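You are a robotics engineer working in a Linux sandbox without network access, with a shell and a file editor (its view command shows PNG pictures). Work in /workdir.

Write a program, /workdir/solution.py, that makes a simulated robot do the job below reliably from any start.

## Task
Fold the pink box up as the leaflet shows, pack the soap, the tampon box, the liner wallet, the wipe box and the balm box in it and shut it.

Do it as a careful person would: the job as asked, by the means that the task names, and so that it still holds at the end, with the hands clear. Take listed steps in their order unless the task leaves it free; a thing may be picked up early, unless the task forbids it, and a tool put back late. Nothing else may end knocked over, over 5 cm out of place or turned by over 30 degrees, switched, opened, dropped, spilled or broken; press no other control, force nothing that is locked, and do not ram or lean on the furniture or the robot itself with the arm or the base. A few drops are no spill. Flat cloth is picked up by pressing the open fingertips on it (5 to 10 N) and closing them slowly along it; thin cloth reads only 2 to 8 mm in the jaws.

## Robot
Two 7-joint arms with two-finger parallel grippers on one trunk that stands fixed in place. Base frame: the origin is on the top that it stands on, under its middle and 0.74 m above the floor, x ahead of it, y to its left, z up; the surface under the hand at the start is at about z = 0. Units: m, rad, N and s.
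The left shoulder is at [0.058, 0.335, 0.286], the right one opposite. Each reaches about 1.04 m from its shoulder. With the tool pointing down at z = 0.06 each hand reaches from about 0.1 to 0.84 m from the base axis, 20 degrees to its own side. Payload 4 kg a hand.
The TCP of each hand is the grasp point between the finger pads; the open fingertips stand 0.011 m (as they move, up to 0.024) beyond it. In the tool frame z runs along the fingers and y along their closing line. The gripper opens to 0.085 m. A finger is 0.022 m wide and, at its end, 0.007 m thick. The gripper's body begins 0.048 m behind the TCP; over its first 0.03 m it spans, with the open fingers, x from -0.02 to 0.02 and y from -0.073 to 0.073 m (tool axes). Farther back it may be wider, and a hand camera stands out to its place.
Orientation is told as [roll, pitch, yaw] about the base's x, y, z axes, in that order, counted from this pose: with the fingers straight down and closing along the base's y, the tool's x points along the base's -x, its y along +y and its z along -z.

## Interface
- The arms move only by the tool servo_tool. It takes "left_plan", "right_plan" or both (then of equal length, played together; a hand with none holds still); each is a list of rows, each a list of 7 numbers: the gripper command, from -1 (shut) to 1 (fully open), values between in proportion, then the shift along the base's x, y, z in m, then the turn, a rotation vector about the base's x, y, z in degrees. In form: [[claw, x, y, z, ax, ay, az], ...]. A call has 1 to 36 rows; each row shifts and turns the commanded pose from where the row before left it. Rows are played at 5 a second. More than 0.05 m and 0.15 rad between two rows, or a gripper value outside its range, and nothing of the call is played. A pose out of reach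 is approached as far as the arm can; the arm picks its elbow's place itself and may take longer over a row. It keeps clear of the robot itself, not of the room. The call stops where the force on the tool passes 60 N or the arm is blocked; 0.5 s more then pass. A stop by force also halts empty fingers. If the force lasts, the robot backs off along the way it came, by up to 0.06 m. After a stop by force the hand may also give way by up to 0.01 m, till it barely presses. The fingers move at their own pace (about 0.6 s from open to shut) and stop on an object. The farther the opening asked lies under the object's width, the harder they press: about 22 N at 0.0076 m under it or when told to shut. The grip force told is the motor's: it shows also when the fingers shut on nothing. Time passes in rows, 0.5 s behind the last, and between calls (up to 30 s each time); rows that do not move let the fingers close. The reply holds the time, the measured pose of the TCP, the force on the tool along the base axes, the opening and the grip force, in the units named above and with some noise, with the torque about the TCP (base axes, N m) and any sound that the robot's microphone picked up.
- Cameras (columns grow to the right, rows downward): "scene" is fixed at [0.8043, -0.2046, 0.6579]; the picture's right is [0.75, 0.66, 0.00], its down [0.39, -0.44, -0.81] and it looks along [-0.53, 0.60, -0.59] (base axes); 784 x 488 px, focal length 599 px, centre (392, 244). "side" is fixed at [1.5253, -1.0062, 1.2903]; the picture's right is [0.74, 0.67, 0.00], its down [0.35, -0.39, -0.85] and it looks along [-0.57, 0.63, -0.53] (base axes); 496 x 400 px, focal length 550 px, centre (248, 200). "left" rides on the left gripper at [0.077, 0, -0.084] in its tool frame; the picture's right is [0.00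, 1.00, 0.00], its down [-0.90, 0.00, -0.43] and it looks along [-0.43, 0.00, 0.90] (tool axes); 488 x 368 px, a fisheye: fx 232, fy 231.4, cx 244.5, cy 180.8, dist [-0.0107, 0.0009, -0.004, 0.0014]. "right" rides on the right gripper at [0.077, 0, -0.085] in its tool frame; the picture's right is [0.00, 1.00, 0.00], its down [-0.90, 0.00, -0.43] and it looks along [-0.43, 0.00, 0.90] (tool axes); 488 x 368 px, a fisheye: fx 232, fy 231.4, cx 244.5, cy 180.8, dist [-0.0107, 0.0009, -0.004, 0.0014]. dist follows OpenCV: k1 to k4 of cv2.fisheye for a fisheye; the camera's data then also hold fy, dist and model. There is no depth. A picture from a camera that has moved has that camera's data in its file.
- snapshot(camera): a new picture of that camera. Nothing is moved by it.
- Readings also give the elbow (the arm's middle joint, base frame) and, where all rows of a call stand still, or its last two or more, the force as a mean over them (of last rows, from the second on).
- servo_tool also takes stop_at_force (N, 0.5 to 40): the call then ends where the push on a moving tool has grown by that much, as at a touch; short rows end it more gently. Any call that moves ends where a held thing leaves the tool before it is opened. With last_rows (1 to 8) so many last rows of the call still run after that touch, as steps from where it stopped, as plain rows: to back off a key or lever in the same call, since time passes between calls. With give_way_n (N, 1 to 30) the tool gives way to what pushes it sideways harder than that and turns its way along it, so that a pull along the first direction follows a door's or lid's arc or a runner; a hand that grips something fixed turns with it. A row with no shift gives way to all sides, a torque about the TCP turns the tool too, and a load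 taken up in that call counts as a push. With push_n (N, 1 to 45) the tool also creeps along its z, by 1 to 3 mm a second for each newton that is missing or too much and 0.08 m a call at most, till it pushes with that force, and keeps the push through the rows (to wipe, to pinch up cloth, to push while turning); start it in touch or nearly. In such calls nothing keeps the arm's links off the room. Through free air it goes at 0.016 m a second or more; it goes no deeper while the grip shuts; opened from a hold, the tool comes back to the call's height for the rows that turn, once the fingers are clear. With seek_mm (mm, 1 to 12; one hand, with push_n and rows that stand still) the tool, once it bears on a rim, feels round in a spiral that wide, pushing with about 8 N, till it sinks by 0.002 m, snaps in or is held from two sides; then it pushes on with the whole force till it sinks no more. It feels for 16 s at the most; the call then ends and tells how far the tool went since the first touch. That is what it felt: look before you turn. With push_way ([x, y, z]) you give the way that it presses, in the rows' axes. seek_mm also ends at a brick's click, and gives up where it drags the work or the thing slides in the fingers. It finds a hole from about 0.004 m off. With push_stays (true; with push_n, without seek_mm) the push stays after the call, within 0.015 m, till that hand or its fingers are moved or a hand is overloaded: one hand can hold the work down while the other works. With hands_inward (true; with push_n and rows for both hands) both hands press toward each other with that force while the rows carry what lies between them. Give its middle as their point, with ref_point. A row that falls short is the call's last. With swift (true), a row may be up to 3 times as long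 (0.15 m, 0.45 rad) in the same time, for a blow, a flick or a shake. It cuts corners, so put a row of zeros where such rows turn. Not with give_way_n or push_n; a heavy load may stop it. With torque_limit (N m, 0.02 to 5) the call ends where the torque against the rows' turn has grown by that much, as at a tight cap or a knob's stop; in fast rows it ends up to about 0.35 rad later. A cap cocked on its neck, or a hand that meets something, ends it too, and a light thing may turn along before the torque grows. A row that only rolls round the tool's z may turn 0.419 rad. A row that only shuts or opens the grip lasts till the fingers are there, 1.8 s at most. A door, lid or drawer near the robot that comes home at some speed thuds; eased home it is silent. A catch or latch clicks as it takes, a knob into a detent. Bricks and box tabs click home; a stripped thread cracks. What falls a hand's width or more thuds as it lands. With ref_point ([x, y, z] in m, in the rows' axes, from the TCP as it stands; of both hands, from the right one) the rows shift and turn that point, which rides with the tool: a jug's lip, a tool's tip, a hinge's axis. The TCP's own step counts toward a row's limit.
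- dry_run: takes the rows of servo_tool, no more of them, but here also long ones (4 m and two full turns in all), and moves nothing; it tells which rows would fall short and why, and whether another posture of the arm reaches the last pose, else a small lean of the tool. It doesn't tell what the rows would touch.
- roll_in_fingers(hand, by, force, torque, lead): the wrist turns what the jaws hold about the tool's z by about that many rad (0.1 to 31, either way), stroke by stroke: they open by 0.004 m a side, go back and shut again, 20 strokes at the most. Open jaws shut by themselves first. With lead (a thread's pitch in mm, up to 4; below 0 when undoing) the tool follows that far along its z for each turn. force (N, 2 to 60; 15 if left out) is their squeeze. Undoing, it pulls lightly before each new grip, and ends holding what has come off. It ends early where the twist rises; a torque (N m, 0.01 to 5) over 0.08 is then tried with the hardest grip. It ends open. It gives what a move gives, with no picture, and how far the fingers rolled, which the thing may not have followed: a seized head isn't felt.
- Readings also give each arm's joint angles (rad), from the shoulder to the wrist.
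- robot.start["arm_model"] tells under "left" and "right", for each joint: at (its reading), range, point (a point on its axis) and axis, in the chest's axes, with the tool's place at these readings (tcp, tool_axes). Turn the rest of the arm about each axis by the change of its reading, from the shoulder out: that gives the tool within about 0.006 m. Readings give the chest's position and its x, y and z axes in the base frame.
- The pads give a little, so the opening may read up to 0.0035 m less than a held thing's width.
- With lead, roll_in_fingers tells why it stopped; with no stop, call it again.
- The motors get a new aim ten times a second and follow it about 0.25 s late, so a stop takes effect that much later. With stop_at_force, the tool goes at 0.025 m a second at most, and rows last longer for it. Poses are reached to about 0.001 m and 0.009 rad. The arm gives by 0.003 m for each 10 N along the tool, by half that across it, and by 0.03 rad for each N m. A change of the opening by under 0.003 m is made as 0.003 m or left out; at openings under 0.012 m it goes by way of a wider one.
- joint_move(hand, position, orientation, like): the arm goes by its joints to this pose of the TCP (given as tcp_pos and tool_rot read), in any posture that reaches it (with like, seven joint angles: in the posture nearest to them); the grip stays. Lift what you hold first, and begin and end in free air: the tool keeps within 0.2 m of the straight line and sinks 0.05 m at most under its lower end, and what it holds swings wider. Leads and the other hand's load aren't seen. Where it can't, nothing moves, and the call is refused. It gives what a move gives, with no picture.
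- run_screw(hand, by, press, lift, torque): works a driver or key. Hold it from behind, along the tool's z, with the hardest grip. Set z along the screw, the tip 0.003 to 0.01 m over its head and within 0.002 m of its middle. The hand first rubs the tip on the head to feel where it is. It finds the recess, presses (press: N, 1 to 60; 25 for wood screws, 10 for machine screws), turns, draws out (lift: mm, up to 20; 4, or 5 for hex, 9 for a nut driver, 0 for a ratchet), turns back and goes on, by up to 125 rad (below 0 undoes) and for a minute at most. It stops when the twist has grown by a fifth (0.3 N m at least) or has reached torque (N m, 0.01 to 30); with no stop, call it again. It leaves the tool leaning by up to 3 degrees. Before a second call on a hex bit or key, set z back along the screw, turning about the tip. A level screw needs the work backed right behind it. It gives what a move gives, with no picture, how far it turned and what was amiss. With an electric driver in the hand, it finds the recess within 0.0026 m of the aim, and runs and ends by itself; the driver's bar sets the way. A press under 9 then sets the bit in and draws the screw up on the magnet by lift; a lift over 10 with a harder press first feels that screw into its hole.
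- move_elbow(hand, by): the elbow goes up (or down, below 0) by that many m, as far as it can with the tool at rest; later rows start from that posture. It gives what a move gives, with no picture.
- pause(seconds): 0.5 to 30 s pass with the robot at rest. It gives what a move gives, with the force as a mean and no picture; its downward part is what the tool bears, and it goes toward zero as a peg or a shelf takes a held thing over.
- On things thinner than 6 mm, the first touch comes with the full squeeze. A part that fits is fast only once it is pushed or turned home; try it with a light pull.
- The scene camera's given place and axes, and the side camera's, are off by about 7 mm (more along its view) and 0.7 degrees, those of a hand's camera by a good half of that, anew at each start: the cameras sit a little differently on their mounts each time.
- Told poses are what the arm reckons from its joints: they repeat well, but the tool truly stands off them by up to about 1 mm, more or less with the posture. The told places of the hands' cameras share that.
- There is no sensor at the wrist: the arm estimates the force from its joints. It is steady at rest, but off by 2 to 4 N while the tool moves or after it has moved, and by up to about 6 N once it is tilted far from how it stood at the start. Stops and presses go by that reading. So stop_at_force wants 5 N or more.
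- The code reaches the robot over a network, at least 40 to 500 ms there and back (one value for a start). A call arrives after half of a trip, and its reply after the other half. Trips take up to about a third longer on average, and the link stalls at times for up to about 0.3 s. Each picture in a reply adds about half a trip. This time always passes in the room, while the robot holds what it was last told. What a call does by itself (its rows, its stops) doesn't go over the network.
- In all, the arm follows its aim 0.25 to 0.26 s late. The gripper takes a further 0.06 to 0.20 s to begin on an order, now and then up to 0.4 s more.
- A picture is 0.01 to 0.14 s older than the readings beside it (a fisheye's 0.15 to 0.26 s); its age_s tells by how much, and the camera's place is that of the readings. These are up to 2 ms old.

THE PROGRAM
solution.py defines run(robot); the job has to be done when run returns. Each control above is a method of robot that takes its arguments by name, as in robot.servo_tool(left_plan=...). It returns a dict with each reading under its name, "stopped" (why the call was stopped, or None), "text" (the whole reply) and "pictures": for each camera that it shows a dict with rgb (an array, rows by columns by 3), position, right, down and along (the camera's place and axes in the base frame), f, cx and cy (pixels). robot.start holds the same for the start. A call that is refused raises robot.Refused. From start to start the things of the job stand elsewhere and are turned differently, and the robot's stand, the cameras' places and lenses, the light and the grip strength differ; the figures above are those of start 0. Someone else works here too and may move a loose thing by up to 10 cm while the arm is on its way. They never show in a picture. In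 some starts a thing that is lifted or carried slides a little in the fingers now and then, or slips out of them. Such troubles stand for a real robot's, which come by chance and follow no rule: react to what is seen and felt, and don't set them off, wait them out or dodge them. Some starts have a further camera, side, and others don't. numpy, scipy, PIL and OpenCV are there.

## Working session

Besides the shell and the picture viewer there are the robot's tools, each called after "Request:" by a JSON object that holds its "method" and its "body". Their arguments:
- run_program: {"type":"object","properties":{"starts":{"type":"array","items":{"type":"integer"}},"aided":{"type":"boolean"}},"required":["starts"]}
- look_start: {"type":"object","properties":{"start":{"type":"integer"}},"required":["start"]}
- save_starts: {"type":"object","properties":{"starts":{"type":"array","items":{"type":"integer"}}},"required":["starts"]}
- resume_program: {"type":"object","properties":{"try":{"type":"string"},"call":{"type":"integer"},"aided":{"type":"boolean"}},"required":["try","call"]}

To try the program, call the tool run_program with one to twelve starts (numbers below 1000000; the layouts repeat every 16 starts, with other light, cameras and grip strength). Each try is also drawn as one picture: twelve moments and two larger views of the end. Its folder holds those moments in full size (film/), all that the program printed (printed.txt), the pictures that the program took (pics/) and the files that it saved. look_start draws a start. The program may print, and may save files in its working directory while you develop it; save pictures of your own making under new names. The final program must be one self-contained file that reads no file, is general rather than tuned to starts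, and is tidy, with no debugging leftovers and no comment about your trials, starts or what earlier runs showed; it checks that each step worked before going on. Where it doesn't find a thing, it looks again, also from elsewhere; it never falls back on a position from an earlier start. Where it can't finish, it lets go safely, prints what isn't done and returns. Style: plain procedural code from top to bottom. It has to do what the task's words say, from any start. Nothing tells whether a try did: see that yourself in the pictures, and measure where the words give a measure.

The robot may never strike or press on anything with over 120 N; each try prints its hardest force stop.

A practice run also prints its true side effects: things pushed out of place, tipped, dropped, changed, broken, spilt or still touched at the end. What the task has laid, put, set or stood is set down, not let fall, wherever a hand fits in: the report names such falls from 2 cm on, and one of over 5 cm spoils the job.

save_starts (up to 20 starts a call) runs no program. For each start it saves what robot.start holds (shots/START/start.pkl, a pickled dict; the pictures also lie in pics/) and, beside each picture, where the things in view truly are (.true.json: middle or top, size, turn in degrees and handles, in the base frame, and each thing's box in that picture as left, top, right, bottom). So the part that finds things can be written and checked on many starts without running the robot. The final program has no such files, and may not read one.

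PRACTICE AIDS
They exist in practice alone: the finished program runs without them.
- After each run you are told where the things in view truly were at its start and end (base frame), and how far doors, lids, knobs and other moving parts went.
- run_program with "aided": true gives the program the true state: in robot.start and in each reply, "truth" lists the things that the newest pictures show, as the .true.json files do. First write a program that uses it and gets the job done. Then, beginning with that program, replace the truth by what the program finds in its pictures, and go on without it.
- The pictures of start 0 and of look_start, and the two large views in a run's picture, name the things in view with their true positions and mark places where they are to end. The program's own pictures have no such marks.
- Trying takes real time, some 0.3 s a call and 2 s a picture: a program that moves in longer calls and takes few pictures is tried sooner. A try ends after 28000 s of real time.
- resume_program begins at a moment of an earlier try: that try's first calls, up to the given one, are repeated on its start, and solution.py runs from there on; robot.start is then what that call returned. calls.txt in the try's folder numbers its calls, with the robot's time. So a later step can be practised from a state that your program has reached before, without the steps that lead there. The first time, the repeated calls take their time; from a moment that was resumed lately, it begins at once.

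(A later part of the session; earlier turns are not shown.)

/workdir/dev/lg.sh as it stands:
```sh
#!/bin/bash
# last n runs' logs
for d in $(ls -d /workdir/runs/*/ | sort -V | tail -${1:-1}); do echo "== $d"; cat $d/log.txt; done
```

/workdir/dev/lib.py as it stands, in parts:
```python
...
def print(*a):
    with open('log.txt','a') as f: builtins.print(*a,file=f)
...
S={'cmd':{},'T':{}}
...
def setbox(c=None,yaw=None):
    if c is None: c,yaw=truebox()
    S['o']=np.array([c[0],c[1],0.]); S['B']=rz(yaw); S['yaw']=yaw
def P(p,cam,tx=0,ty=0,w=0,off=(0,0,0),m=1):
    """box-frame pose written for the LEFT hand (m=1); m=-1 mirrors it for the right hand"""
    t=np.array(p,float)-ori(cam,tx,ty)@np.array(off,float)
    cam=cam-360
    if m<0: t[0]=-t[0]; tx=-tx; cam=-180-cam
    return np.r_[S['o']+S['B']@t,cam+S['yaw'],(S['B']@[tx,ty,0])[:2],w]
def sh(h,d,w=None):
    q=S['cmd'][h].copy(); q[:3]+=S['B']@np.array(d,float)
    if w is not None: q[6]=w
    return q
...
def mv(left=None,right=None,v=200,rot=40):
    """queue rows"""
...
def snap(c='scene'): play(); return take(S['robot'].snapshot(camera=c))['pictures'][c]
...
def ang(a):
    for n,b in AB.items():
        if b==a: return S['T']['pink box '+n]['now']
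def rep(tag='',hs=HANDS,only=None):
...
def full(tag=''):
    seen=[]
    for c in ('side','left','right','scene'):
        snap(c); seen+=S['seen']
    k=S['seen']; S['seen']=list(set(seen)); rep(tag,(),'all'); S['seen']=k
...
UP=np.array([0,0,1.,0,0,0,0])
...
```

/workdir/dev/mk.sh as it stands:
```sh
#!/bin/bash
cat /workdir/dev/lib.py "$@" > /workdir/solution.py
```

```bash
cd /workdir && dev/lg.sh
```

```text
== /workdir/runs/019_start4/
[2|142s] hold L(65 35 4.6)e(-0.4 -3.9 16.6)f(4 3 38)w0 R(-47 -43 16.3)e(0.4 1.9 0.5)f(-2 3 5)w0 LS=90 RS=90 LFE=90 RFE=90 RBE=89 FW=89 WT=97 IW=54
[3|143s] 16 20 R(-48 -44 15.0)e(1.8 4.0 -1.2)f(1 5 2)w0 IW=59
[4|143s] 13 21 R(-49 -45 15.0)e(1.4 5.8 -2.2)f(1 5 1)w0 IW=60
[5|144s] 10 22 R(-49 -47 15.2)e(1.3 6.5 -2.9)f(0 9 0)w0
[6|145s] 7 23.5 R(-49 -49 16.4)e(1.2 7.4 -3.2)f(0 8 0)w0 box(0 -3 2 y1.0 t0)
[7|146s] 4 25 R(-49 -53 19.0)e(1.0 6.9 -2.1)f(-1 8 1)w0 box(0 -4 2 y1.5 t0) IW=62
[8|147s] 1 26 R(-49 -55 19.7)e(1.1 7.8 -2.4)f(0 8 -1)w0 box(0 -5 2 y2.0 t0)
[9|148s] -2 26 R(-49 -57 20.7)e(1.5 8.0 -1.4)f(-1 12 3)w0 box(0 -7 1 y2.7 t0) WT=96
[10|148s] -4 22 R(-48 -59 20.5)e(1.7 8.9 2.3)f(-3 14 12)w0 box(0 -8 1 y3.1 t0)
[11|149s] -4 16 R(-48 -59 20.1)e(1.7 8.7 7.9)f(-3 18 26)w0 box(0 -8 1 y3.1 t0)
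[12|150s] off R(-49 -38 12.2)e(0.5 0.3 -0.1)f(-1 1 2)w0 box(0 -8 1 y3.1 t0) LBE=89 FW=87 WT=89 IW=49
[17|151s]  box(1 -13 2 y4.1 t0) LS=86 RS=87 LFE=88 LBE=89 RBE=89 FW=51 WT=56 IW=34 BW=0
```

```bash
cd /workdir && cat > dev/e3.py <<'E'
def main():
    snap(); setbox(); m=-1; H=['left']
    S['aim']['right']=(S['aim']['right'][0]-S['B']@[1,3.2,.3],S['aim']['right'][1]); S['aim']['left']=(S['aim']['left'][0]-[0,0,13],S['aim']['left'][1])
    hq=P((65,35,0),360,15); S['cmd']['left']=hq-8*UP
    c=lambda y,z,w,l=0:P((50,y,z),360,8,l,w=w)
    mv(None,sh('right',(0,0,-3)))
    mv([hq+65*UP,c(-61,65,50)]); rep('over')
    mv(c(-61,12,50),v=120); mv([c(-61,12,24)]*3,v=60); rep('w24')
    mv(None,[sh('right',(0,14,4)),sh('right',(0,20,60))]); rep('alone',H)
    mv([c(-66,12,0)]*4,v=60); rep('shut',H); print(S['r']['left_grip_force'])
    if ang('IW')<80:
        mv(c(-66,14,0,-10)); rep('rock',H); mv(c(-66,14,0,10)); rep('rock',H); mv(c(-66,12,0)); rep('rock',H)
    snap('right')
    mv([c(-66,12,36)]*3,v=60); rep('open',H)
    full()
E
dev/mk.sh dev/s1.py dev/e3.py
```

```text
(no output)
```

Request:
{"method": "resume_program", "body": {"try": "018_start4", "call": 57, "aided": true}}

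```text
start 4: the program ran to its end; ended at 161 s after 15 calls; force stops 0; side effects: care box roll is still touched; care box inner is still touched; picture: runs/020_start4/film.png
truly, at the start (base frame, m): pink box middle [0.314, 0.242, 0.002], turned 99.0 degrees; soap middle [0.338, -0.088, 0.011], turned 148.0 degrees; pink box inside top [0.312, 0.241, 0.003], turned 99.0 degrees; tampon box middle [0.165, -0.156, 0.013], turned 158.0 degrees; liner wallet middle [0.315, 0.014, 0.009], turned -71.0 degrees; wipe box middle [0.405, 0.599, 0.01], turned -3.0 degrees; balm box middle [0.336, 0.46, 0.011], turned 140.0 degrees; pink box left side middle [0.334, 0.109, 0.002], turned to 0.0 degrees (shut 90.0, open 0.0); pink box left front ear middle [0.432, 0.124, 0.002], turned to -0.0 degrees (shut 90.0, open 0.0); pink box right front ear middle [0.392, 0.389, 0.002], turned to -0.0 degrees (shut 90.0, open 0.0); pink box left back ear middle [0.239, 0.095, 0.002], turned to 0.0 degrees (shut 90.0, open 0.0); pink box right side middle [0.294, 0.374, 0.002], turned to 0.0 degrees (shut 90.0, open 0.0); pink box left lid wing middle [0.144, 0.091, 0.002], turned to 0.0 degrees (shut 90.0, open 0.0); pink box front wall middle [0.41, 0.256, 0.002], turned to -0.0 degrees (shut 90.0, open 0.0); pink box wall top middle [0.435, 0.26, 0.002], turned to -0.0 degrees (shut 90.0, open 0.0); pink box inner wall middle [0.46, 0.264, 0.002], turned to -0.0 degrees (shut 90.0, open 0.0)
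truly, at the end (base frame, m): pink box middle [0.422, -0.005, 0.005], turned 94.0 degrees; soap middle [0.409, -0.301, 0.011], turned 180.0 degrees; pink box inside top [0.42, -0.005, 0.007], turned 94.0 degrees; tampon box middle [0.253, -0.3, 0.013], turned 90.0 degrees; liner wallet middle [0.332, -0.301, 0.009], turned 180.0 degrees; wipe box middle [0.405, 0.599, 0.01], turned -3.0 degrees; balm box middle [0.336, 0.46, 0.011], turned 140.0 degrees; pink box right front ear middle [0.488, 0.083, 0.023], turned to 88.9 degrees (shut 90.0, open 0.0); pink box inner wall middle [0.48, -0.001, 0.04], turned to 47.4 degrees (shut 90.0, open 0.0); pink box right side middle [0.416, 0.106, 0.029], turned to 89.6 degrees (shut 90.0, open 0.0); pink box wall top middle [0.504, 0.0, 0.045], turned to 74.4 degrees (shut 90.0, open 0.0); pink box front wall middle [0.501, 0.0, 0.021], turned to 79.6 degrees (shut 90.0, open 0.0); pink box left back ear middle [0.359, -0.096, 0.033], turned to 88.2 degrees (shut 90.0, open 0.0); pink box left side middle [0.431, -0.117, 0.027], turned to 89.7 degrees (shut 90.0, open 0.0); pink box right back ear middle [0.346, 0.076, 0.034], turned to 88.5 degrees (shut 90.0, open 0.0); pink box back wall middle [0.325, -0.012, 0.012], turned to -2.6 degrees (shut 90.0, open 0.0)
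truly, parts that move: pink box left side turns from 90 (shut) to 0 (open) degrees: 0 at the start, 0 to 90.4 on the way, 89.7 at the end; pink box left front ear turns from 90 (shut) to 0 (open) degrees: -0 at the start, -0 to -0 on the way, -0 at the end; pink box right front ear turns from 90 (shut) to 0 (open) degrees: -0 at the start, -0 to 88.9 on the way, 88.9 at the end; pink box left back ear turns from 90 (shut) to 0 (open) degrees: 0 at the start, 0 to 88.8 on the way, 88.2 at the end; pink box right side turns from 90 (shut) to 0 (open) degrees: 0 at the start, 0 to 90.4 on the way, 89.6 at the end; pink box left lid wing turns from 90 (shut) to 0 (open) degrees: 0 at the start, 0 to 0 on the way, 0 at the end; pink box front wall turns from 90 (shut) to 0 (open) degrees: -0 at the start, -0 to 90.6 on the way, 79.6 at the end; pink box wall top turns from 90 (shut) to 0 (open) degrees: -0 at the start, -0 to 97.7 on the way, 74.4 at the end
```

```bash
cd /workdir && dev/lg.sh
```

```text
== /workdir/runs/020_start4/
[2|143s] over L(51 -62 65.9)e(1.1 -0.7 0.8)f(1 1 -1)w50 R(-47 -45 12.7)e(0.8 -0.1 -0.1)f(-2 0 2)w0 box(0 -16 2 y1.1 t0) LS=90 RS=90 LBE=88 RBE=89 FW=88 WT=93 IW=44
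[3|145s] w24 L(50 -62 19.0)e(-0.3 -1.0 4.7)f(-3 -1 7)w46 R(-47 -45 11.9)e(0.8 -0.7 -0.9)f(-2 0 1)w0 box(-6 -2 2 y9.2 t0) FW=91 IW=64
[4|146s] alone L(50 -62 19.0)e(-0.2 -1.0 4.7)f(-2 -1 8)w46 box(-6 -2 2 y9.2 t0)
[5|148s] shut L(51 -64 18.9)e(0.1 1.2 4.6)f(0 4 8)w46 box(-6 -4 2 y9.1 t0)
22.1
[6|149s] rock L(51 -68 19.4)e(0.9 -1.6 4.7)f(1 1 5)w33 box(-1 -31 3 y5.4 t2) RS=89 FW=85 WT=80 IW=50 BW=-2
  STOPPED stopped in row 3 (left hand): the held thing left the tool; the comman
[8|152s] rock L(50 -67 16.1)e(-0.4 -1.2 1.4)f(1 0 4)w33 box(-2 -31 2 y5.0 t0) LS=88 RS=88 FW=81 WT=72 IW=43 BW=-0
[9|153s] rock L(50 -69 18.6)e(-0.0 -3.1 5.8)f(0 0 9)w33 box(-2 -31 10 y4.9 t9) BW=-1
[11|160s] open L(50 -68 17.4)e(-0.4 -1.7 4.9)f(2 0 9)w40 box(-2 -36 5 y4.3 t5) LS=90 RS=90 FW=80 WT=74 IW=47 BW=-3 LID=-1
[15|160s]  box(-2 -36 5 y4.2 t5) LS=90 RS=90 RFE=89 LBE=88 RBE=88 FW=80 WT=74 IW=47 BW=-3 LID=-1
```

```bash
cd /workdir && ls && cat dev/lib.py
```

```text
dev
pics
runs
shots
solution.py
start0
import numpy as np, json, cv2, builtins, re
from scipy.spatial.transform import Rotation as Rot
def print(*a):
    with open('log.txt','a') as f: builtins.print(*a,file=f)
R0=np.diag([-1.,1,-1])
HANDS=('left','right')
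SH={'left':np.array([60.,330]),'right':np.array([60.,-330])}
S={'cmd':{},'T':{}}
def rz(a): return Rot.from_euler('z',a,degrees=True).as_matrix()
def ry(a): return Rot.from_euler('y',a,degrees=True).as_matrix()
def rx(a): return Rot.from_euler('x',a,degrees=True).as_matrix()
def sind(a): return np.sin(np.radians(a))
def cosd(a): return np.cos(np.radians(a))
def wrap(a): return (a+180)%360-180
def bearing(v): return np.degrees(np.arctan2(v[1],v[0]))
def tipz(w): return np.sqrt(57.5**2-(w/2-5.6)**2)-33.1
def ori(cam,tx=0,ty=0): return Rot.from_rotvec(np.radians([-ty,tx,0.])).as_matrix()@rz(cam+180)@R0
def tcp(q):
    R=ori(*q[3:6]); return q[:3]-R[:,2]*tipz(q[6]),R
def meas(h):
    r=S['r']; return np.array(r[h+'_tcp_pos'])*1000, Rot.from_euler('xyz',r[h+'_tool_rot']).as_matrix()@R0
def measq(h,w,near):
    p,R=meas(h); u=-R[:,2]; a=np.degrees(np.arctan2(np.hypot(*u[:2]),u[2])); l=u[:2]/(np.hypot(*u[:2])+1e-12)*a
    x=(ori(-180,*l)@R0).T@R[:,0]
    return np.r_[p+R[:,2]*tipz(w),near+wrap(bearing(x)-near),l,w]
def take(r):
    if 'left_tcp_pos' in r: S['r']=r
    S['seen']=[]
    for t in r.get('truth') or []: S['T'][t['name']]=t; S['seen'].append(t['name'])
    for l in r['text'].split('\n'):
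        if 'sound' in l or 'heard' in l or 'short' in l: print('  !!',l[:200])
    if r.get('stopped'): print('  STOPPED',r['stopped'][:70])
    S['n']=S.get('n',-1)+1
    return r
def sync(h): S['cmd'][h]=measq(h,S['cmd'][h][6],natural(h))
def natural(h):
    p,R=meas(h); j=S['r'][h+'_joint angles'][6]
    return bearing(p[:2]-SH[h])+np.degrees(j)*(1 if h=='right' else -1)
def init(robot):
    S['robot']=robot; take(robot.start)
    if 'r' not in S: take(robot.pause(seconds=0.5))
    S['Q']=[]; S['aim']={h:meas(h) for h in HANDS}
    if getattr(type(robot),'local',False): S['aim']={h:(robot.cmd[h][0]*1000,robot.cmd[h][1]) for h in HANDS}
    for h in HANDS: S['cmd'][h]=measq(h,min(85,S['r'][h+'_grip_width']*1000),natural(h))
    for h,(q,p,R) in globals().get('RESUME',{}).items(): S['cmd'][h]=np.array(q); S['aim'][h]=np.array(p),np.array(R)
def truebox():
    b=S['T']['pink box']; c=np.array(b['centre'])*1000; yaw=b['yaw']
    ex=np.array([cosd(yaw),sind(yaw)]); ey=np.array([-ex[1],ex[0]]); num=0; den=1e4
    for n in S['seen']:
        t=S['T'][n]
        for k in ('centre','pivot'):
            if n[9:] in ['front wall','wall top','inner wall','back wall','lid','lid flap']:
                d=np.array(t[k][:2])*1000-c[:2]; num+=-(d@ex)*(d@ey); den+=(d@ey)**2
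            if n[9:] in ['left side','right side']:
                d=np.array(t[k][:2])*1000-c[:2]; num+=(d@ex)*(d@ey); den+=(d@ex)**2
    return c[:2],yaw+np.degrees(num/den)
def setbox(c=None,yaw=None):
    if c is None: c,yaw=truebox()
    S['o']=np.array([c[0],c[1],0.]); S['B']=rz(yaw); S['yaw']=yaw
def P(p,cam,tx=0,ty=0,w=0,off=(0,0,0),m=1):
    """box-frame pose written for the LEFT hand (m=1); m=-1 mirrors it for the right hand"""
    t=np.array(p,float)-ori(cam,tx,ty)@np.array(off,float)
    cam=cam-360
    if m<0: t[0]=-t[0]; tx=-tx; cam=-180-cam
    return np.r_[S['o']+S['B']@t,cam+S['yaw'],(S['B']@[tx,ty,0])[:2],w]
def sh(h,d,w=None):
    q=S['cmd'][h].copy(); q[:3]+=S['B']@np.array(d,float)
    if w is not None: q[6]=w
    return q
def at(h,**k):
    q=S['cmd'][h].copy()
    for n,v in k.items(): q['x y z cam tx ty w'.split().index(n)]=v
    return q
def mv(left=None,right=None,v=200,rot=40):
    """queue rows"""
    paths={h:np.atleast_2d(np.array(S['cmd'][h] if p is None else p,float)) for h,p in (('left',left),('right',right))}
    for i in range(max(len(p) for p in paths.values())):
        a=np.array([S['cmd'][h] for h in HANDS]); b=np.array([p[min(i,len(p)-1)] for p in paths.values()]); d=b-a
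        turn=abs(d[:,3])+np.linalg.norm(d[:,4:6],axis=1)
        k=max(1,(np.linalg.norm(d[:,:3],axis=1)/(v/5)).max(),((np.linalg.norm(d[:,:3],axis=1)+turn*.45+abs(d[:,6])*.3)/49).max(),(turn/(rot/5)).max(),(abs(d[:,6])/2/min(v/5,15)).max())
        k=int(np.ceil(k-1e-6))
        S['Q']+=[a+d*j/k for j in range(1,k+1)]
        for h,q in zip(HANDS,b): S['cmd'][h]=q
def play(**kw):
    Q=S['Q']; S['Q']=[]; r=S['r']
    while Q:
        plans={}
        for i,h in enumerate(HANDS):
            rows=[]
            for q in Q[:36]:
                (pa,Ra),(pb,Rb)=S['aim'][h],tcp(q[i]); S['aim'][h]=pb,Rb
                rows.append([float(np.clip(q[i][6]/42.5-1,-1,1))]+((pb-pa)/1000).tolist()+np.degrees(Rot.from_matrix(Rb@Ra.T).as_rotvec()).tolist())
            plans[h+'_plan']=rows
        r=take(S['robot'].servo_tool(**plans,**kw))
        for h in HANDS:
            if r['stopped'] or h+' hand out of reach' in r['text']: S['aim'][h]=meas(h)
        if 'hand out of reach' in r['text']: rep('reach'); raise Quit
        if r['stopped']:
            k=int(re.search(r'row (\d+)',r['stopped']).group(1))
            if 'left the tool' not in r['stopped']:
                for i,h in enumerate(HANDS): S['cmd'][h]=Q[k-1][i]; sync(h)
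                rep('stop'); break
            end=dict(S['cmd']); k=max(0,k-2)
            for i,h in enumerate(HANDS): S['cmd'][h]=Q[k][i]; sync(h)
            mv(*Q[k]); Q=S['Q']+Q[k+1:]; S['Q']=[]; S['cmd']=end
        else: Q=Q[36:]
    keep()
    return r
def keep():
    with open('state.txt','a') as f: f.write(json.dumps([S['r']['time_s'],{h:[S['cmd'][h].tolist(),S['aim'][h][0].tolist(),S['aim'][h][1].tolist()] for h in HANDS}])+'\n')
def go(left=None,right=None,v=200,rot=40,**kw):
    mv(left,right,v,rot); return play(**kw)
def N(m,a,b=None,**kw): return mv(a,b,**kw) if m>0 else mv(b,a,**kw)
def M(m,a,b=None,**kw):
    """a for the working hand (left if m>0), b for the other"""
    return go(a,b,**kw) if m>0 else go(b,a,**kw)
def hand(m): return 'left' if m>0 else 'right'
def snap(c='scene'): play(); return take(S['robot'].snapshot(camera=c))['pictures'][c]
def wait(t): return take(S['robot'].pause(seconds=t))
AB={'left side':'LS','right side':'RS','left front ear':'LFE','right front ear':'RFE','left back ear':'LBE','right back ear':'RBE','front wall':'FW','wall top':'WT','inner wall':'IW','back wall':'BW','lid':'LID','left lid wing':'LW','right lid wing':'RW','lid flap':'FL'}
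def ang(a):
    for n,b in AB.items():
        if b==a: return S['T']['pink box '+n]['now']
def rep(tag='',hs=HANDS,only=None):
    if S['Q']: play()
    if S.get('quiet'): return
    s=f"[{S['n']}|{S['r']['time_s']:.0f}s] {tag}"
    for h in hs:
        p,R=meas(h); w=S['r'][h+'_grip_width']*1000
        tip=S['B'].T@(p+R[:,2]*tipz(w)-S['o']); e=S['B'].T@(p-tcp(S['cmd'][h])[0]); f=S['B'].T@np.array(S['r'][h+'_ft_force'])
        s+=' %s(%.0f %.0f %.1f)e(%.1f %.1f %.1f)f(%.0f %.0f %.0f)w%.0f'%(h[0].upper(),*tip,*e,*f,w)
    if 'pink box' in S['seen']:
        b=S['T']['pink box']; d=S['B'].T@(np.array(b['centre'])*1000-S['o']); dy=wrap(truebox()[1]-S['yaw'])
        if max(abs(d[0]),abs(d[1]),abs(d[2]-1.5),abs(dy)*2,b['tilt']*2)>1.1: s+=' box(%.0f %.0f %.0f y%.1f t%.0f)'%(*d,dy,b['tilt'])
    last=S.setdefault('last',{})
    for n,a in AB.items():
        if 'pink box '+n in S['seen']:
            v=S['T']['pink box '+n]['now']
            if abs(v-last.get(a,0))>=1 or only=='all': s+=' %s=%.0f'%(a,v); last[a]=v
    print(s.replace('-0 ','0 ').replace('-0)','0)'))
def full(tag=''):
    seen=[]
    for c in ('side','left','right','scene'):
        snap(c); seen+=S['seen']
    k=S['seen']; S['seen']=list(set(seen)); rep(tag,(),'all'); S['seen']=k
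OPT={}
UP=np.array([0,0,1.,0,0,0,0])
def shot(tag='',**k):
    if getattr(type(S['robot']),'local',False) and not S.get('quiet'): S['robot'].shot(tag,**{**S.get('view',{}),**k})
def con():
    if getattr(type(S['robot']),'local',False) and not S.get('quiet'): print('     ',S['robot'].contacts())
def arc(a,r): return r*cosd(a)+1.5*sind(a),max(0.3,1.5+r*sind(a)-1.5*cosd(a))

class Quit(Exception): pass
def need(c,t=''):
    if not c: full('FAIL '+t); raise Quit
def run(robot):
    init(robot)
    try: main(); play()
    except Quit: pass
```

```bash
cd /workdir && cat dev/s1.py && cat dev/e3.py && cat dev/mk.sh dev/lg.sh dev/rs.py && ls dev && ls tries 2>/dev/null
```

```text
def pry(m,g,L,top=49):
    """g(d,z): finger face d from the hinge; lifts a flat panel of length L by its edge"""
    N(m,[g(L+5,-1),g(L-12,-1)],[S['cmd'][hand(-m)],S['cmd'][hand(-m)]+g(3,0)-g(0,0)],v=50)
    N(m,[g(L-12,z) for z in (3,5.5,8,11)]+[g(L*cosd(a)-12+a/25,L*sind(a)+4-a/8) for a in np.arange(np.degrees(15/L),top+1,np.degrees(5.9/L))],v=60)
def side(m,hold=0):
    g=lambda d,z:P((111.5+d,0,z),360,w=0,off=(-11,0,0),m=m); f=lambda a,r:g(*arc(a,r)); L=45.3
    hq=P((25,0,0),360,12,m=-m); H=[hand(m)]; n='RS' if m>0 else 'LS'
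    N(m,[g(L+5,70),g(L+5,8)],[hq+70*UP,hq+8*UP],v=240); N(m,None,hq-7*UP,v=40)
    pry(m,g,L); rep('pried',H); need(ang(n)>30)
    N(m,[g(L+4,36),g(L+4,2)],v=150); rep('off',H)
    N(m,[g(L-7,2)]+[g((L-5)*cosd(a),L*sind(a)-11) for a in range(25,86,10)]+[f(a,32) for a in (100,115,130,140,150)],v=70); rep('fold',H); con()
    if hold: wait(hold)
    N(m,[f(120,36),f(90,38),f(62,44),f(62,44)+40*UP],[hq-7*UP]*3+[hq+70*UP],v=150); rep('rel',())
def ears(m):
    hq=P((50,0,0),360,15,m=-m); H=[hand(m)]
    for e in (1,-1):
        g=lambda x,y,z:P((x,e*y,z),360,m=m)
        f=lambda a,r:g(111.5-r*sind(a),70.8+r*cosd(a),7)
        N(m,[f(-45,47)+53*UP,f(-45,47)],[hq+70*UP,hq+8*UP] if e>0 else None,v=200)
        if e>0: N(m,None,hq-6*UP,v=40)
        N(m,[f(a,r) for a,r in ((-25,38),(0,37),(25,38),(50,38),(75,38))],v=100); rep('60',H); con()
        N(m,[f(100,38),f(125,38),g(90,36,7),g(94,36,7),g(94,36,7)],v=100); rep('170',H); con(); need(ang('LR'[m>0]+'FB'[e>0]+'E')>150)
        N(m,[g(88,34,20),g(88,30,60)],v=200)
    N(m,[g(140,0,60),g(140,0,33),g(121,0,33),g(121,0,33),g(140,0,40),g(140,0,70)],[hq-6*UP]*5+[hq+70*UP]); rep('ears',())
def front(m):
    H=[hand(m)]; hq=P((65,35,0),360,15,m=-m); L=95.5; D=float(OPT.get('dy',0))
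    g=lambda y,z,cam=270,o=11,l=0:P((50,y-74+D-o*cosd(l),z+o*sind(l)),cam,0,l,m=m)
    N(m,[g(-L-8,80,270,11),g(-L-8,-12,270,11)],[hq+70*UP,hq+8*UP],v=240); N(m,None,hq-8*UP,v=40)
    N(m,g(8-L,-12,270,11),v=50)
    def tip(a,c,r):
        k=a+min(.8*c,95)
        return -45*cosd(a)-7*cosd(k)-r*cosd(a+c)-1.5*sind(a+c),1.5+45*sind(a)+7*sind(k)+r*sind(a+c)-1.5*cosd(a+c)
    def e(a,c,ov,cam=270,o=11):
        y,z=tip(a,c,43.5); return g(y+ov,z-12,cam,o)
    N(m,[e(2,3,8),e(4,6,8),e(9,12,7),e(16,18,6),e(26,20,5)],v=70); rep('30',H); need(ang('FW')>10)
    N(m,[e(38,20,4),e(50,20,3),e(62,20,3)],v=100); rep('60',H); con(); shot('60')
    N(m,[g(*tip(a,c,r)) for a,c,r in ((76,22,31),(89,28,32))],v=100); rep('90',H); con(); shot('90'); need(ang('FW')>60)
    N(m,[g(*tip(89,c,32),l=l) for c,l in ((45,5),(60,10),(75,15))],v=60); rep('75',H); con(); shot('-25')
    for a,c,r,o,l in ((85,90,32,11,20),(85,104,32,11,26),(85,118,32,11,32),(87,130,34,11,32),(90,150,21,-11,30),(90,160,28,-11,25),(90,172,32,-11,20),(90,185,34,-11,15),(90,198,35,-11,15),(90,210,37,-11,15)):
        N(m,g(*tip(a,c,r),o=o,l=l),v=40); rep(str(c),H); con(); shot(str(c)); need(np.linalg.norm(S['r'][H[0]+'_ft_force'])<40)
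    N(m,[g(25,16,o=-11,l=15)]); rep('off',H)
    N(m,g(25,70,o=-11,l=15),hq+70*UP)
def crease(t):
    f=lambda a,r,m:P((111.5+arc(a,r)[0],0,arc(a,r)[1]),360,off=(-11,0,0),m=m)
    mv(*[[f(40,55,m)+45*UP,f(40,50,m)] for m in (1,-1)],v=240)
    mv(*[[f(a,33,m) for a in (60,80,100,115,130,140,150)] for m in (1,-1)],v=70); rep('crease')
    wait(t); rep('held')
    mv(*[[f(120,36,m),f(90,38,m),f(62,44,m),f(62,44,m)+40*UP] for m in (1,-1)],v=100); rep('rel',())
def main():
    snap(); setbox(); m=-1; H=['left']
    S['aim']['right']=(S['aim']['right'][0]-S['B']@[1,3.2,.3],S['aim']['right'][1]); S['aim']['left']=(S['aim']['left'][0]-[0,0,13],S['aim']['left'][1])
    hq=P((65,35,0),360,15); S['cmd']['left']=hq-8*UP
    c=lambda y,z,w,l=0:P((50,y,z),360,8,l,w=w)
    mv(None,sh('right',(0,0,-3)))
    mv([hq+65*UP,c(-61,65,50)]); rep('over')
    mv(c(-61,12,50),v=120); mv([c(-61,12,24)]*3,v=60); rep('w24')
    mv(None,[sh('right',(0,14,4)),sh('right',(0,20,60))]); rep('alone',H)
    mv([c(-66,12,0)]*4,v=60); rep('shut',H); print(S['r']['left_grip_force'])
    if ang('IW')<80:
        mv(c(-66,14,0,-10)); rep('rock',H); mv(c(-66,14,0,10)); rep('rock',H); mv(c(-66,12,0)); rep('rock',H)
    snap('right')
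    mv([c(-66,12,36)]*3,v=60); rep('open',H)
    full()
#!/bin/bash
cat /workdir/dev/lib.py "$@" > /workdir/solution.py
#!/bin/bash
# last n runs' logs
for d in $(ls -d /workdir/runs/*/ | sort -V | tail -${1:-1}); do echo "== $d"; cat $d/log.txt; done
#!/usr/bin/env python3
# rs.py try call : append the commanded state at that call to solution.py
import sys,json,glob
d=glob.glob('/workdir/runs/'+sys.argv[1]+'*')[0]; n=int(sys.argv[2])
t=float(open(d+'/calls.txt').read().split('\n')[n-1].split()[1])
st=[json.loads(l) for l in open(d+'/state.txt')]
st=[s for s in st if s[0]<=t+.051][-1]
open('/workdir/solution.py','a').write('\nRESUME=%r\n'%st[1]); print(d,n,t,st[0])
cam.py
crop.py
e0.py
e1.py
e2.py
e3.py
e4.py
e5.py
lg.sh
lib.py
mk.sh
mont.py
rs.py
s1.py
sim.py
```

```bash
cd /workdir && cat > dev/e3.py <<'EOF'
def main():
    snap(); setbox(); m=-1; H=['left']
    S['aim']['right']=(S['aim']['right'][0]-S['B']@[1,3.2,.3],S['aim']['right'][1]); S['aim']['left']=(S['aim']['left'][0]-[0,0,13],S['aim']['left'][1])
    hq=P((65,35,0),360,15); S['cmd']['left']=hq-8*UP
    c=lambda y,z,w,m=1:P((58,y+w/2,z),360,8,0,w=w,m=m)
    mv(None,sh('right',(0,0,-3)))
    mv([hq+65*UP,c(-100,65,70)]); rep('over'); setbox()
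    mv([c(-88,65,70),c(-88,7,70)],v=120); rep('down'); mv([c(-77,7,56),c(-76,7,34),c(-76,7,34)],v=60); rep('w34')
    mv(None,[sh('right',(0,14,4)),sh('right',(0,20,60))]); rep('alone',H)
    mv([c(-72,7,20),c(-68,7,0)]+[c(-68,7,0)]*3,v=60); rep('shut',H); print(S['r']['left_grip_force'])
    snap('right')
    if ang('IW')<80:
        setbox()
        mv(None,[c(-86,65,56,-1),c(-86,7,56,-1)],v=120); mv(None,[c(-76,7,34,-1),c(-68,7,0,-1)]+[c(-68,7,0,-1)]*3,v=60); rep('both')
    if ang('IW')>=80:
        mv([c(-86,7,36)]*3,v=60); rep('open',H)
    full()
EOF
dev/mk.sh dev/e3.py
```

```text
(no output)
```

Request:
{"method": "resume_program", "body": {"try": "018_start4", "call": 57, "aided": true}}

```text
start 4: the program ran to its end; ended at 151 s after 12 calls; force stops 0; side effects: none; picture: runs/021_start4/film.png
truly, at the start (base frame, m): pink box middle [0.314, 0.242, 0.002], turned 99.0 degrees; soap middle [0.338, -0.088, 0.011], turned 148.0 degrees; pink box inside top [0.312, 0.241, 0.003], turned 99.0 degrees; tampon box middle [0.165, -0.156, 0.013], turned 158.0 degrees; liner wallet middle [0.315, 0.014, 0.009], turned -71.0 degrees; wipe box middle [0.405, 0.599, 0.01], turned -3.0 degrees; balm box middle [0.336, 0.46, 0.011], turned 140.0 degrees; pink box left side middle [0.334, 0.109, 0.002], turned to 0.0 degrees (shut 90.0, open 0.0); pink box left front ear middle [0.432, 0.124, 0.002], turned to -0.0 degrees (shut 90.0, open 0.0); pink box right front ear middle [0.392, 0.389, 0.002], turned to -0.0 degrees (shut 90.0, open 0.0); pink box left back ear middle [0.239, 0.095, 0.002], turned to 0.0 degrees (shut 90.0, open 0.0); pink box right side middle [0.294, 0.374, 0.002], turned to 0.0 degrees (shut 90.0, open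 0.0); pink box left lid wing middle [0.144, 0.091, 0.002], turned to 0.0 degrees (shut 90.0, open 0.0); pink box front wall middle [0.41, 0.256, 0.002], turned to -0.0 degrees (shut 90.0, open 0.0); pink box wall top middle [0.435, 0.26, 0.002], turned to -0.0 degrees (shut 90.0, open 0.0); pink box inner wall middle [0.46, 0.264, 0.002], turned to -0.0 degrees (shut 90.0, open 0.0)
truly, at the end (base frame, m): pink box middle [0.401, -0.002, 0.002], turned 91.0 degrees; soap middle [0.409, -0.301, 0.011], turned 180.0 degrees; pink box inside top [0.399, -0.002, 0.003], turned 91.0 degrees; tampon box middle [0.253, -0.3, 0.013], turned 90.0 degrees; liner wallet middle [0.332, -0.301, 0.009], turned 180.0 degrees; wipe box middle [0.405, 0.599, 0.01], turned -3.0 degrees; balm box middle [0.336, 0.46, 0.011], turned 140.0 degrees; pink box right front ear middle [0.47, 0.082, 0.024], turned to 89.6 degrees (shut 90.0, open 0.0); pink box inner wall middle [0.468, -0.001, 0.026], turned to 100.7 degrees (shut 90.0, open 0.0); pink box front wall middle [0.475, -0.001, 0.024], turned to 89.5 degrees (shut 90.0, open 0.0); pink box wall top middle [0.472, -0.001, 0.047], turned to 78.2 degrees (shut 90.0, open 0.0); pink box right side middle [0.399, 0.11, 0.024], turned to 89.6 degrees (shut 90.0, open 0.0); pink box left side middle [0.403, -0.114, 0.024], turned to 89.5 degrees (shut 90.0, open 0.0); pink box left back ear middle [0.331, -0.09, 0.024], turned to 88.2 degrees (shut 90.0, open 0.0); pink box back wall middle [0.304, -0.004, 0.002], turned to -0.0 degrees (shut 90.0, open 0.0); pink box right back ear middle [0.328, 0.083, 0.024], turned to 88.5 degrees (shut 90.0, open 0.0)
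truly, parts that move: pink box left side turns from 90 (shut) to 0 (open) degrees: 0 at the start, 0 to 90.4 on the way, 89.5 at the end; pink box left front ear turns from 90 (shut) to 0 (open) degrees: -0 at the start, -0 to -0 on the way, -0 at the end; pink box right front ear turns from 90 (shut) to 0 (open) degrees: -0 at the start, -0 to 89.6 on the way, 89.6 at the end; pink box left back ear turns from 90 (shut) to 0 (open) degrees: 0 at the start, 0 to 88.8 on the way, 88.2 at the end; pink box right side turns from 90 (shut) to 0 (open) degrees: 0 at the start, 0 to 90.4 on the way, 89.6 at the end; pink box left lid wing turns from 90 (shut) to 0 (open) degrees: 0 at the start, 0 to 0 on the way, 0 at the end; pink box front wall turns from 90 (shut) to 0 (open) degrees: -0 at the start, -0 to 89.9 on the way, 89.5 at the end; pink box wall top turns from 90 (shut) to 0 (open) degrees: -0 at the start, -0 to 97.7 on the way, 78.2 at the end
```

```bash
cd /workdir && dev/lg.sh
```

```text
== /workdir/runs/021_start4/
[2|143s] over L(60 -66 65.8)e(1.5 -0.6 0.6)f(1 0 -1)w70 R(-47 -45 12.6)e(0.7 -0.5 -0.2)f(-2 0 3)w0 box(0 -17 2 y1.4 t0) LS=90 RS=90 LBE=88 RBE=89 FW=88 WT=92 IW=44
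[3|144s] down L(59 -53 8.2)e(0.9 -0.3 1.0)f(-1 -1 -1)w70 R(-47 -27 12.6)e(0.7 -0.4 -0.2)f(-2 0 3)w0
[4|146s] w34 L(60 -59 8.1)e(1.7 -0.1 0.9)f(-1 1 -1)w36 R(-48 -27 11.7)e(0.6 -0.6 -1.1)f(-1 0 1)w0 box(1 -2 4 y-0.0 t1) IW=52
[5|147s] alone L(60 -59 8.1)e(1.6 -0.1 0.9)f(-1 1 -1)w36 box(1 -1 4 y-0.0 t1)
[6|149s] shut L(59 -68 7.8)e(1.4 0.1 1.0)f(0 0 -2)w9 box(1 3 5 y-0.2 t0) FW=90 WT=71 IW=109
33.9
[8|150s] open L(59 -68 8.1)e(1.5 -0.0 1.1)f(2 1 0)w36 box(1 2 2 y-0.2 t0) WT=78 IW=101
[12|150s]  box(1 2 2 y-0.2 t0) LS=90 RS=90 RFE=90 LBE=88 RBE=88 FW=90 WT=78 IW=101 BW=0 LID=0
```

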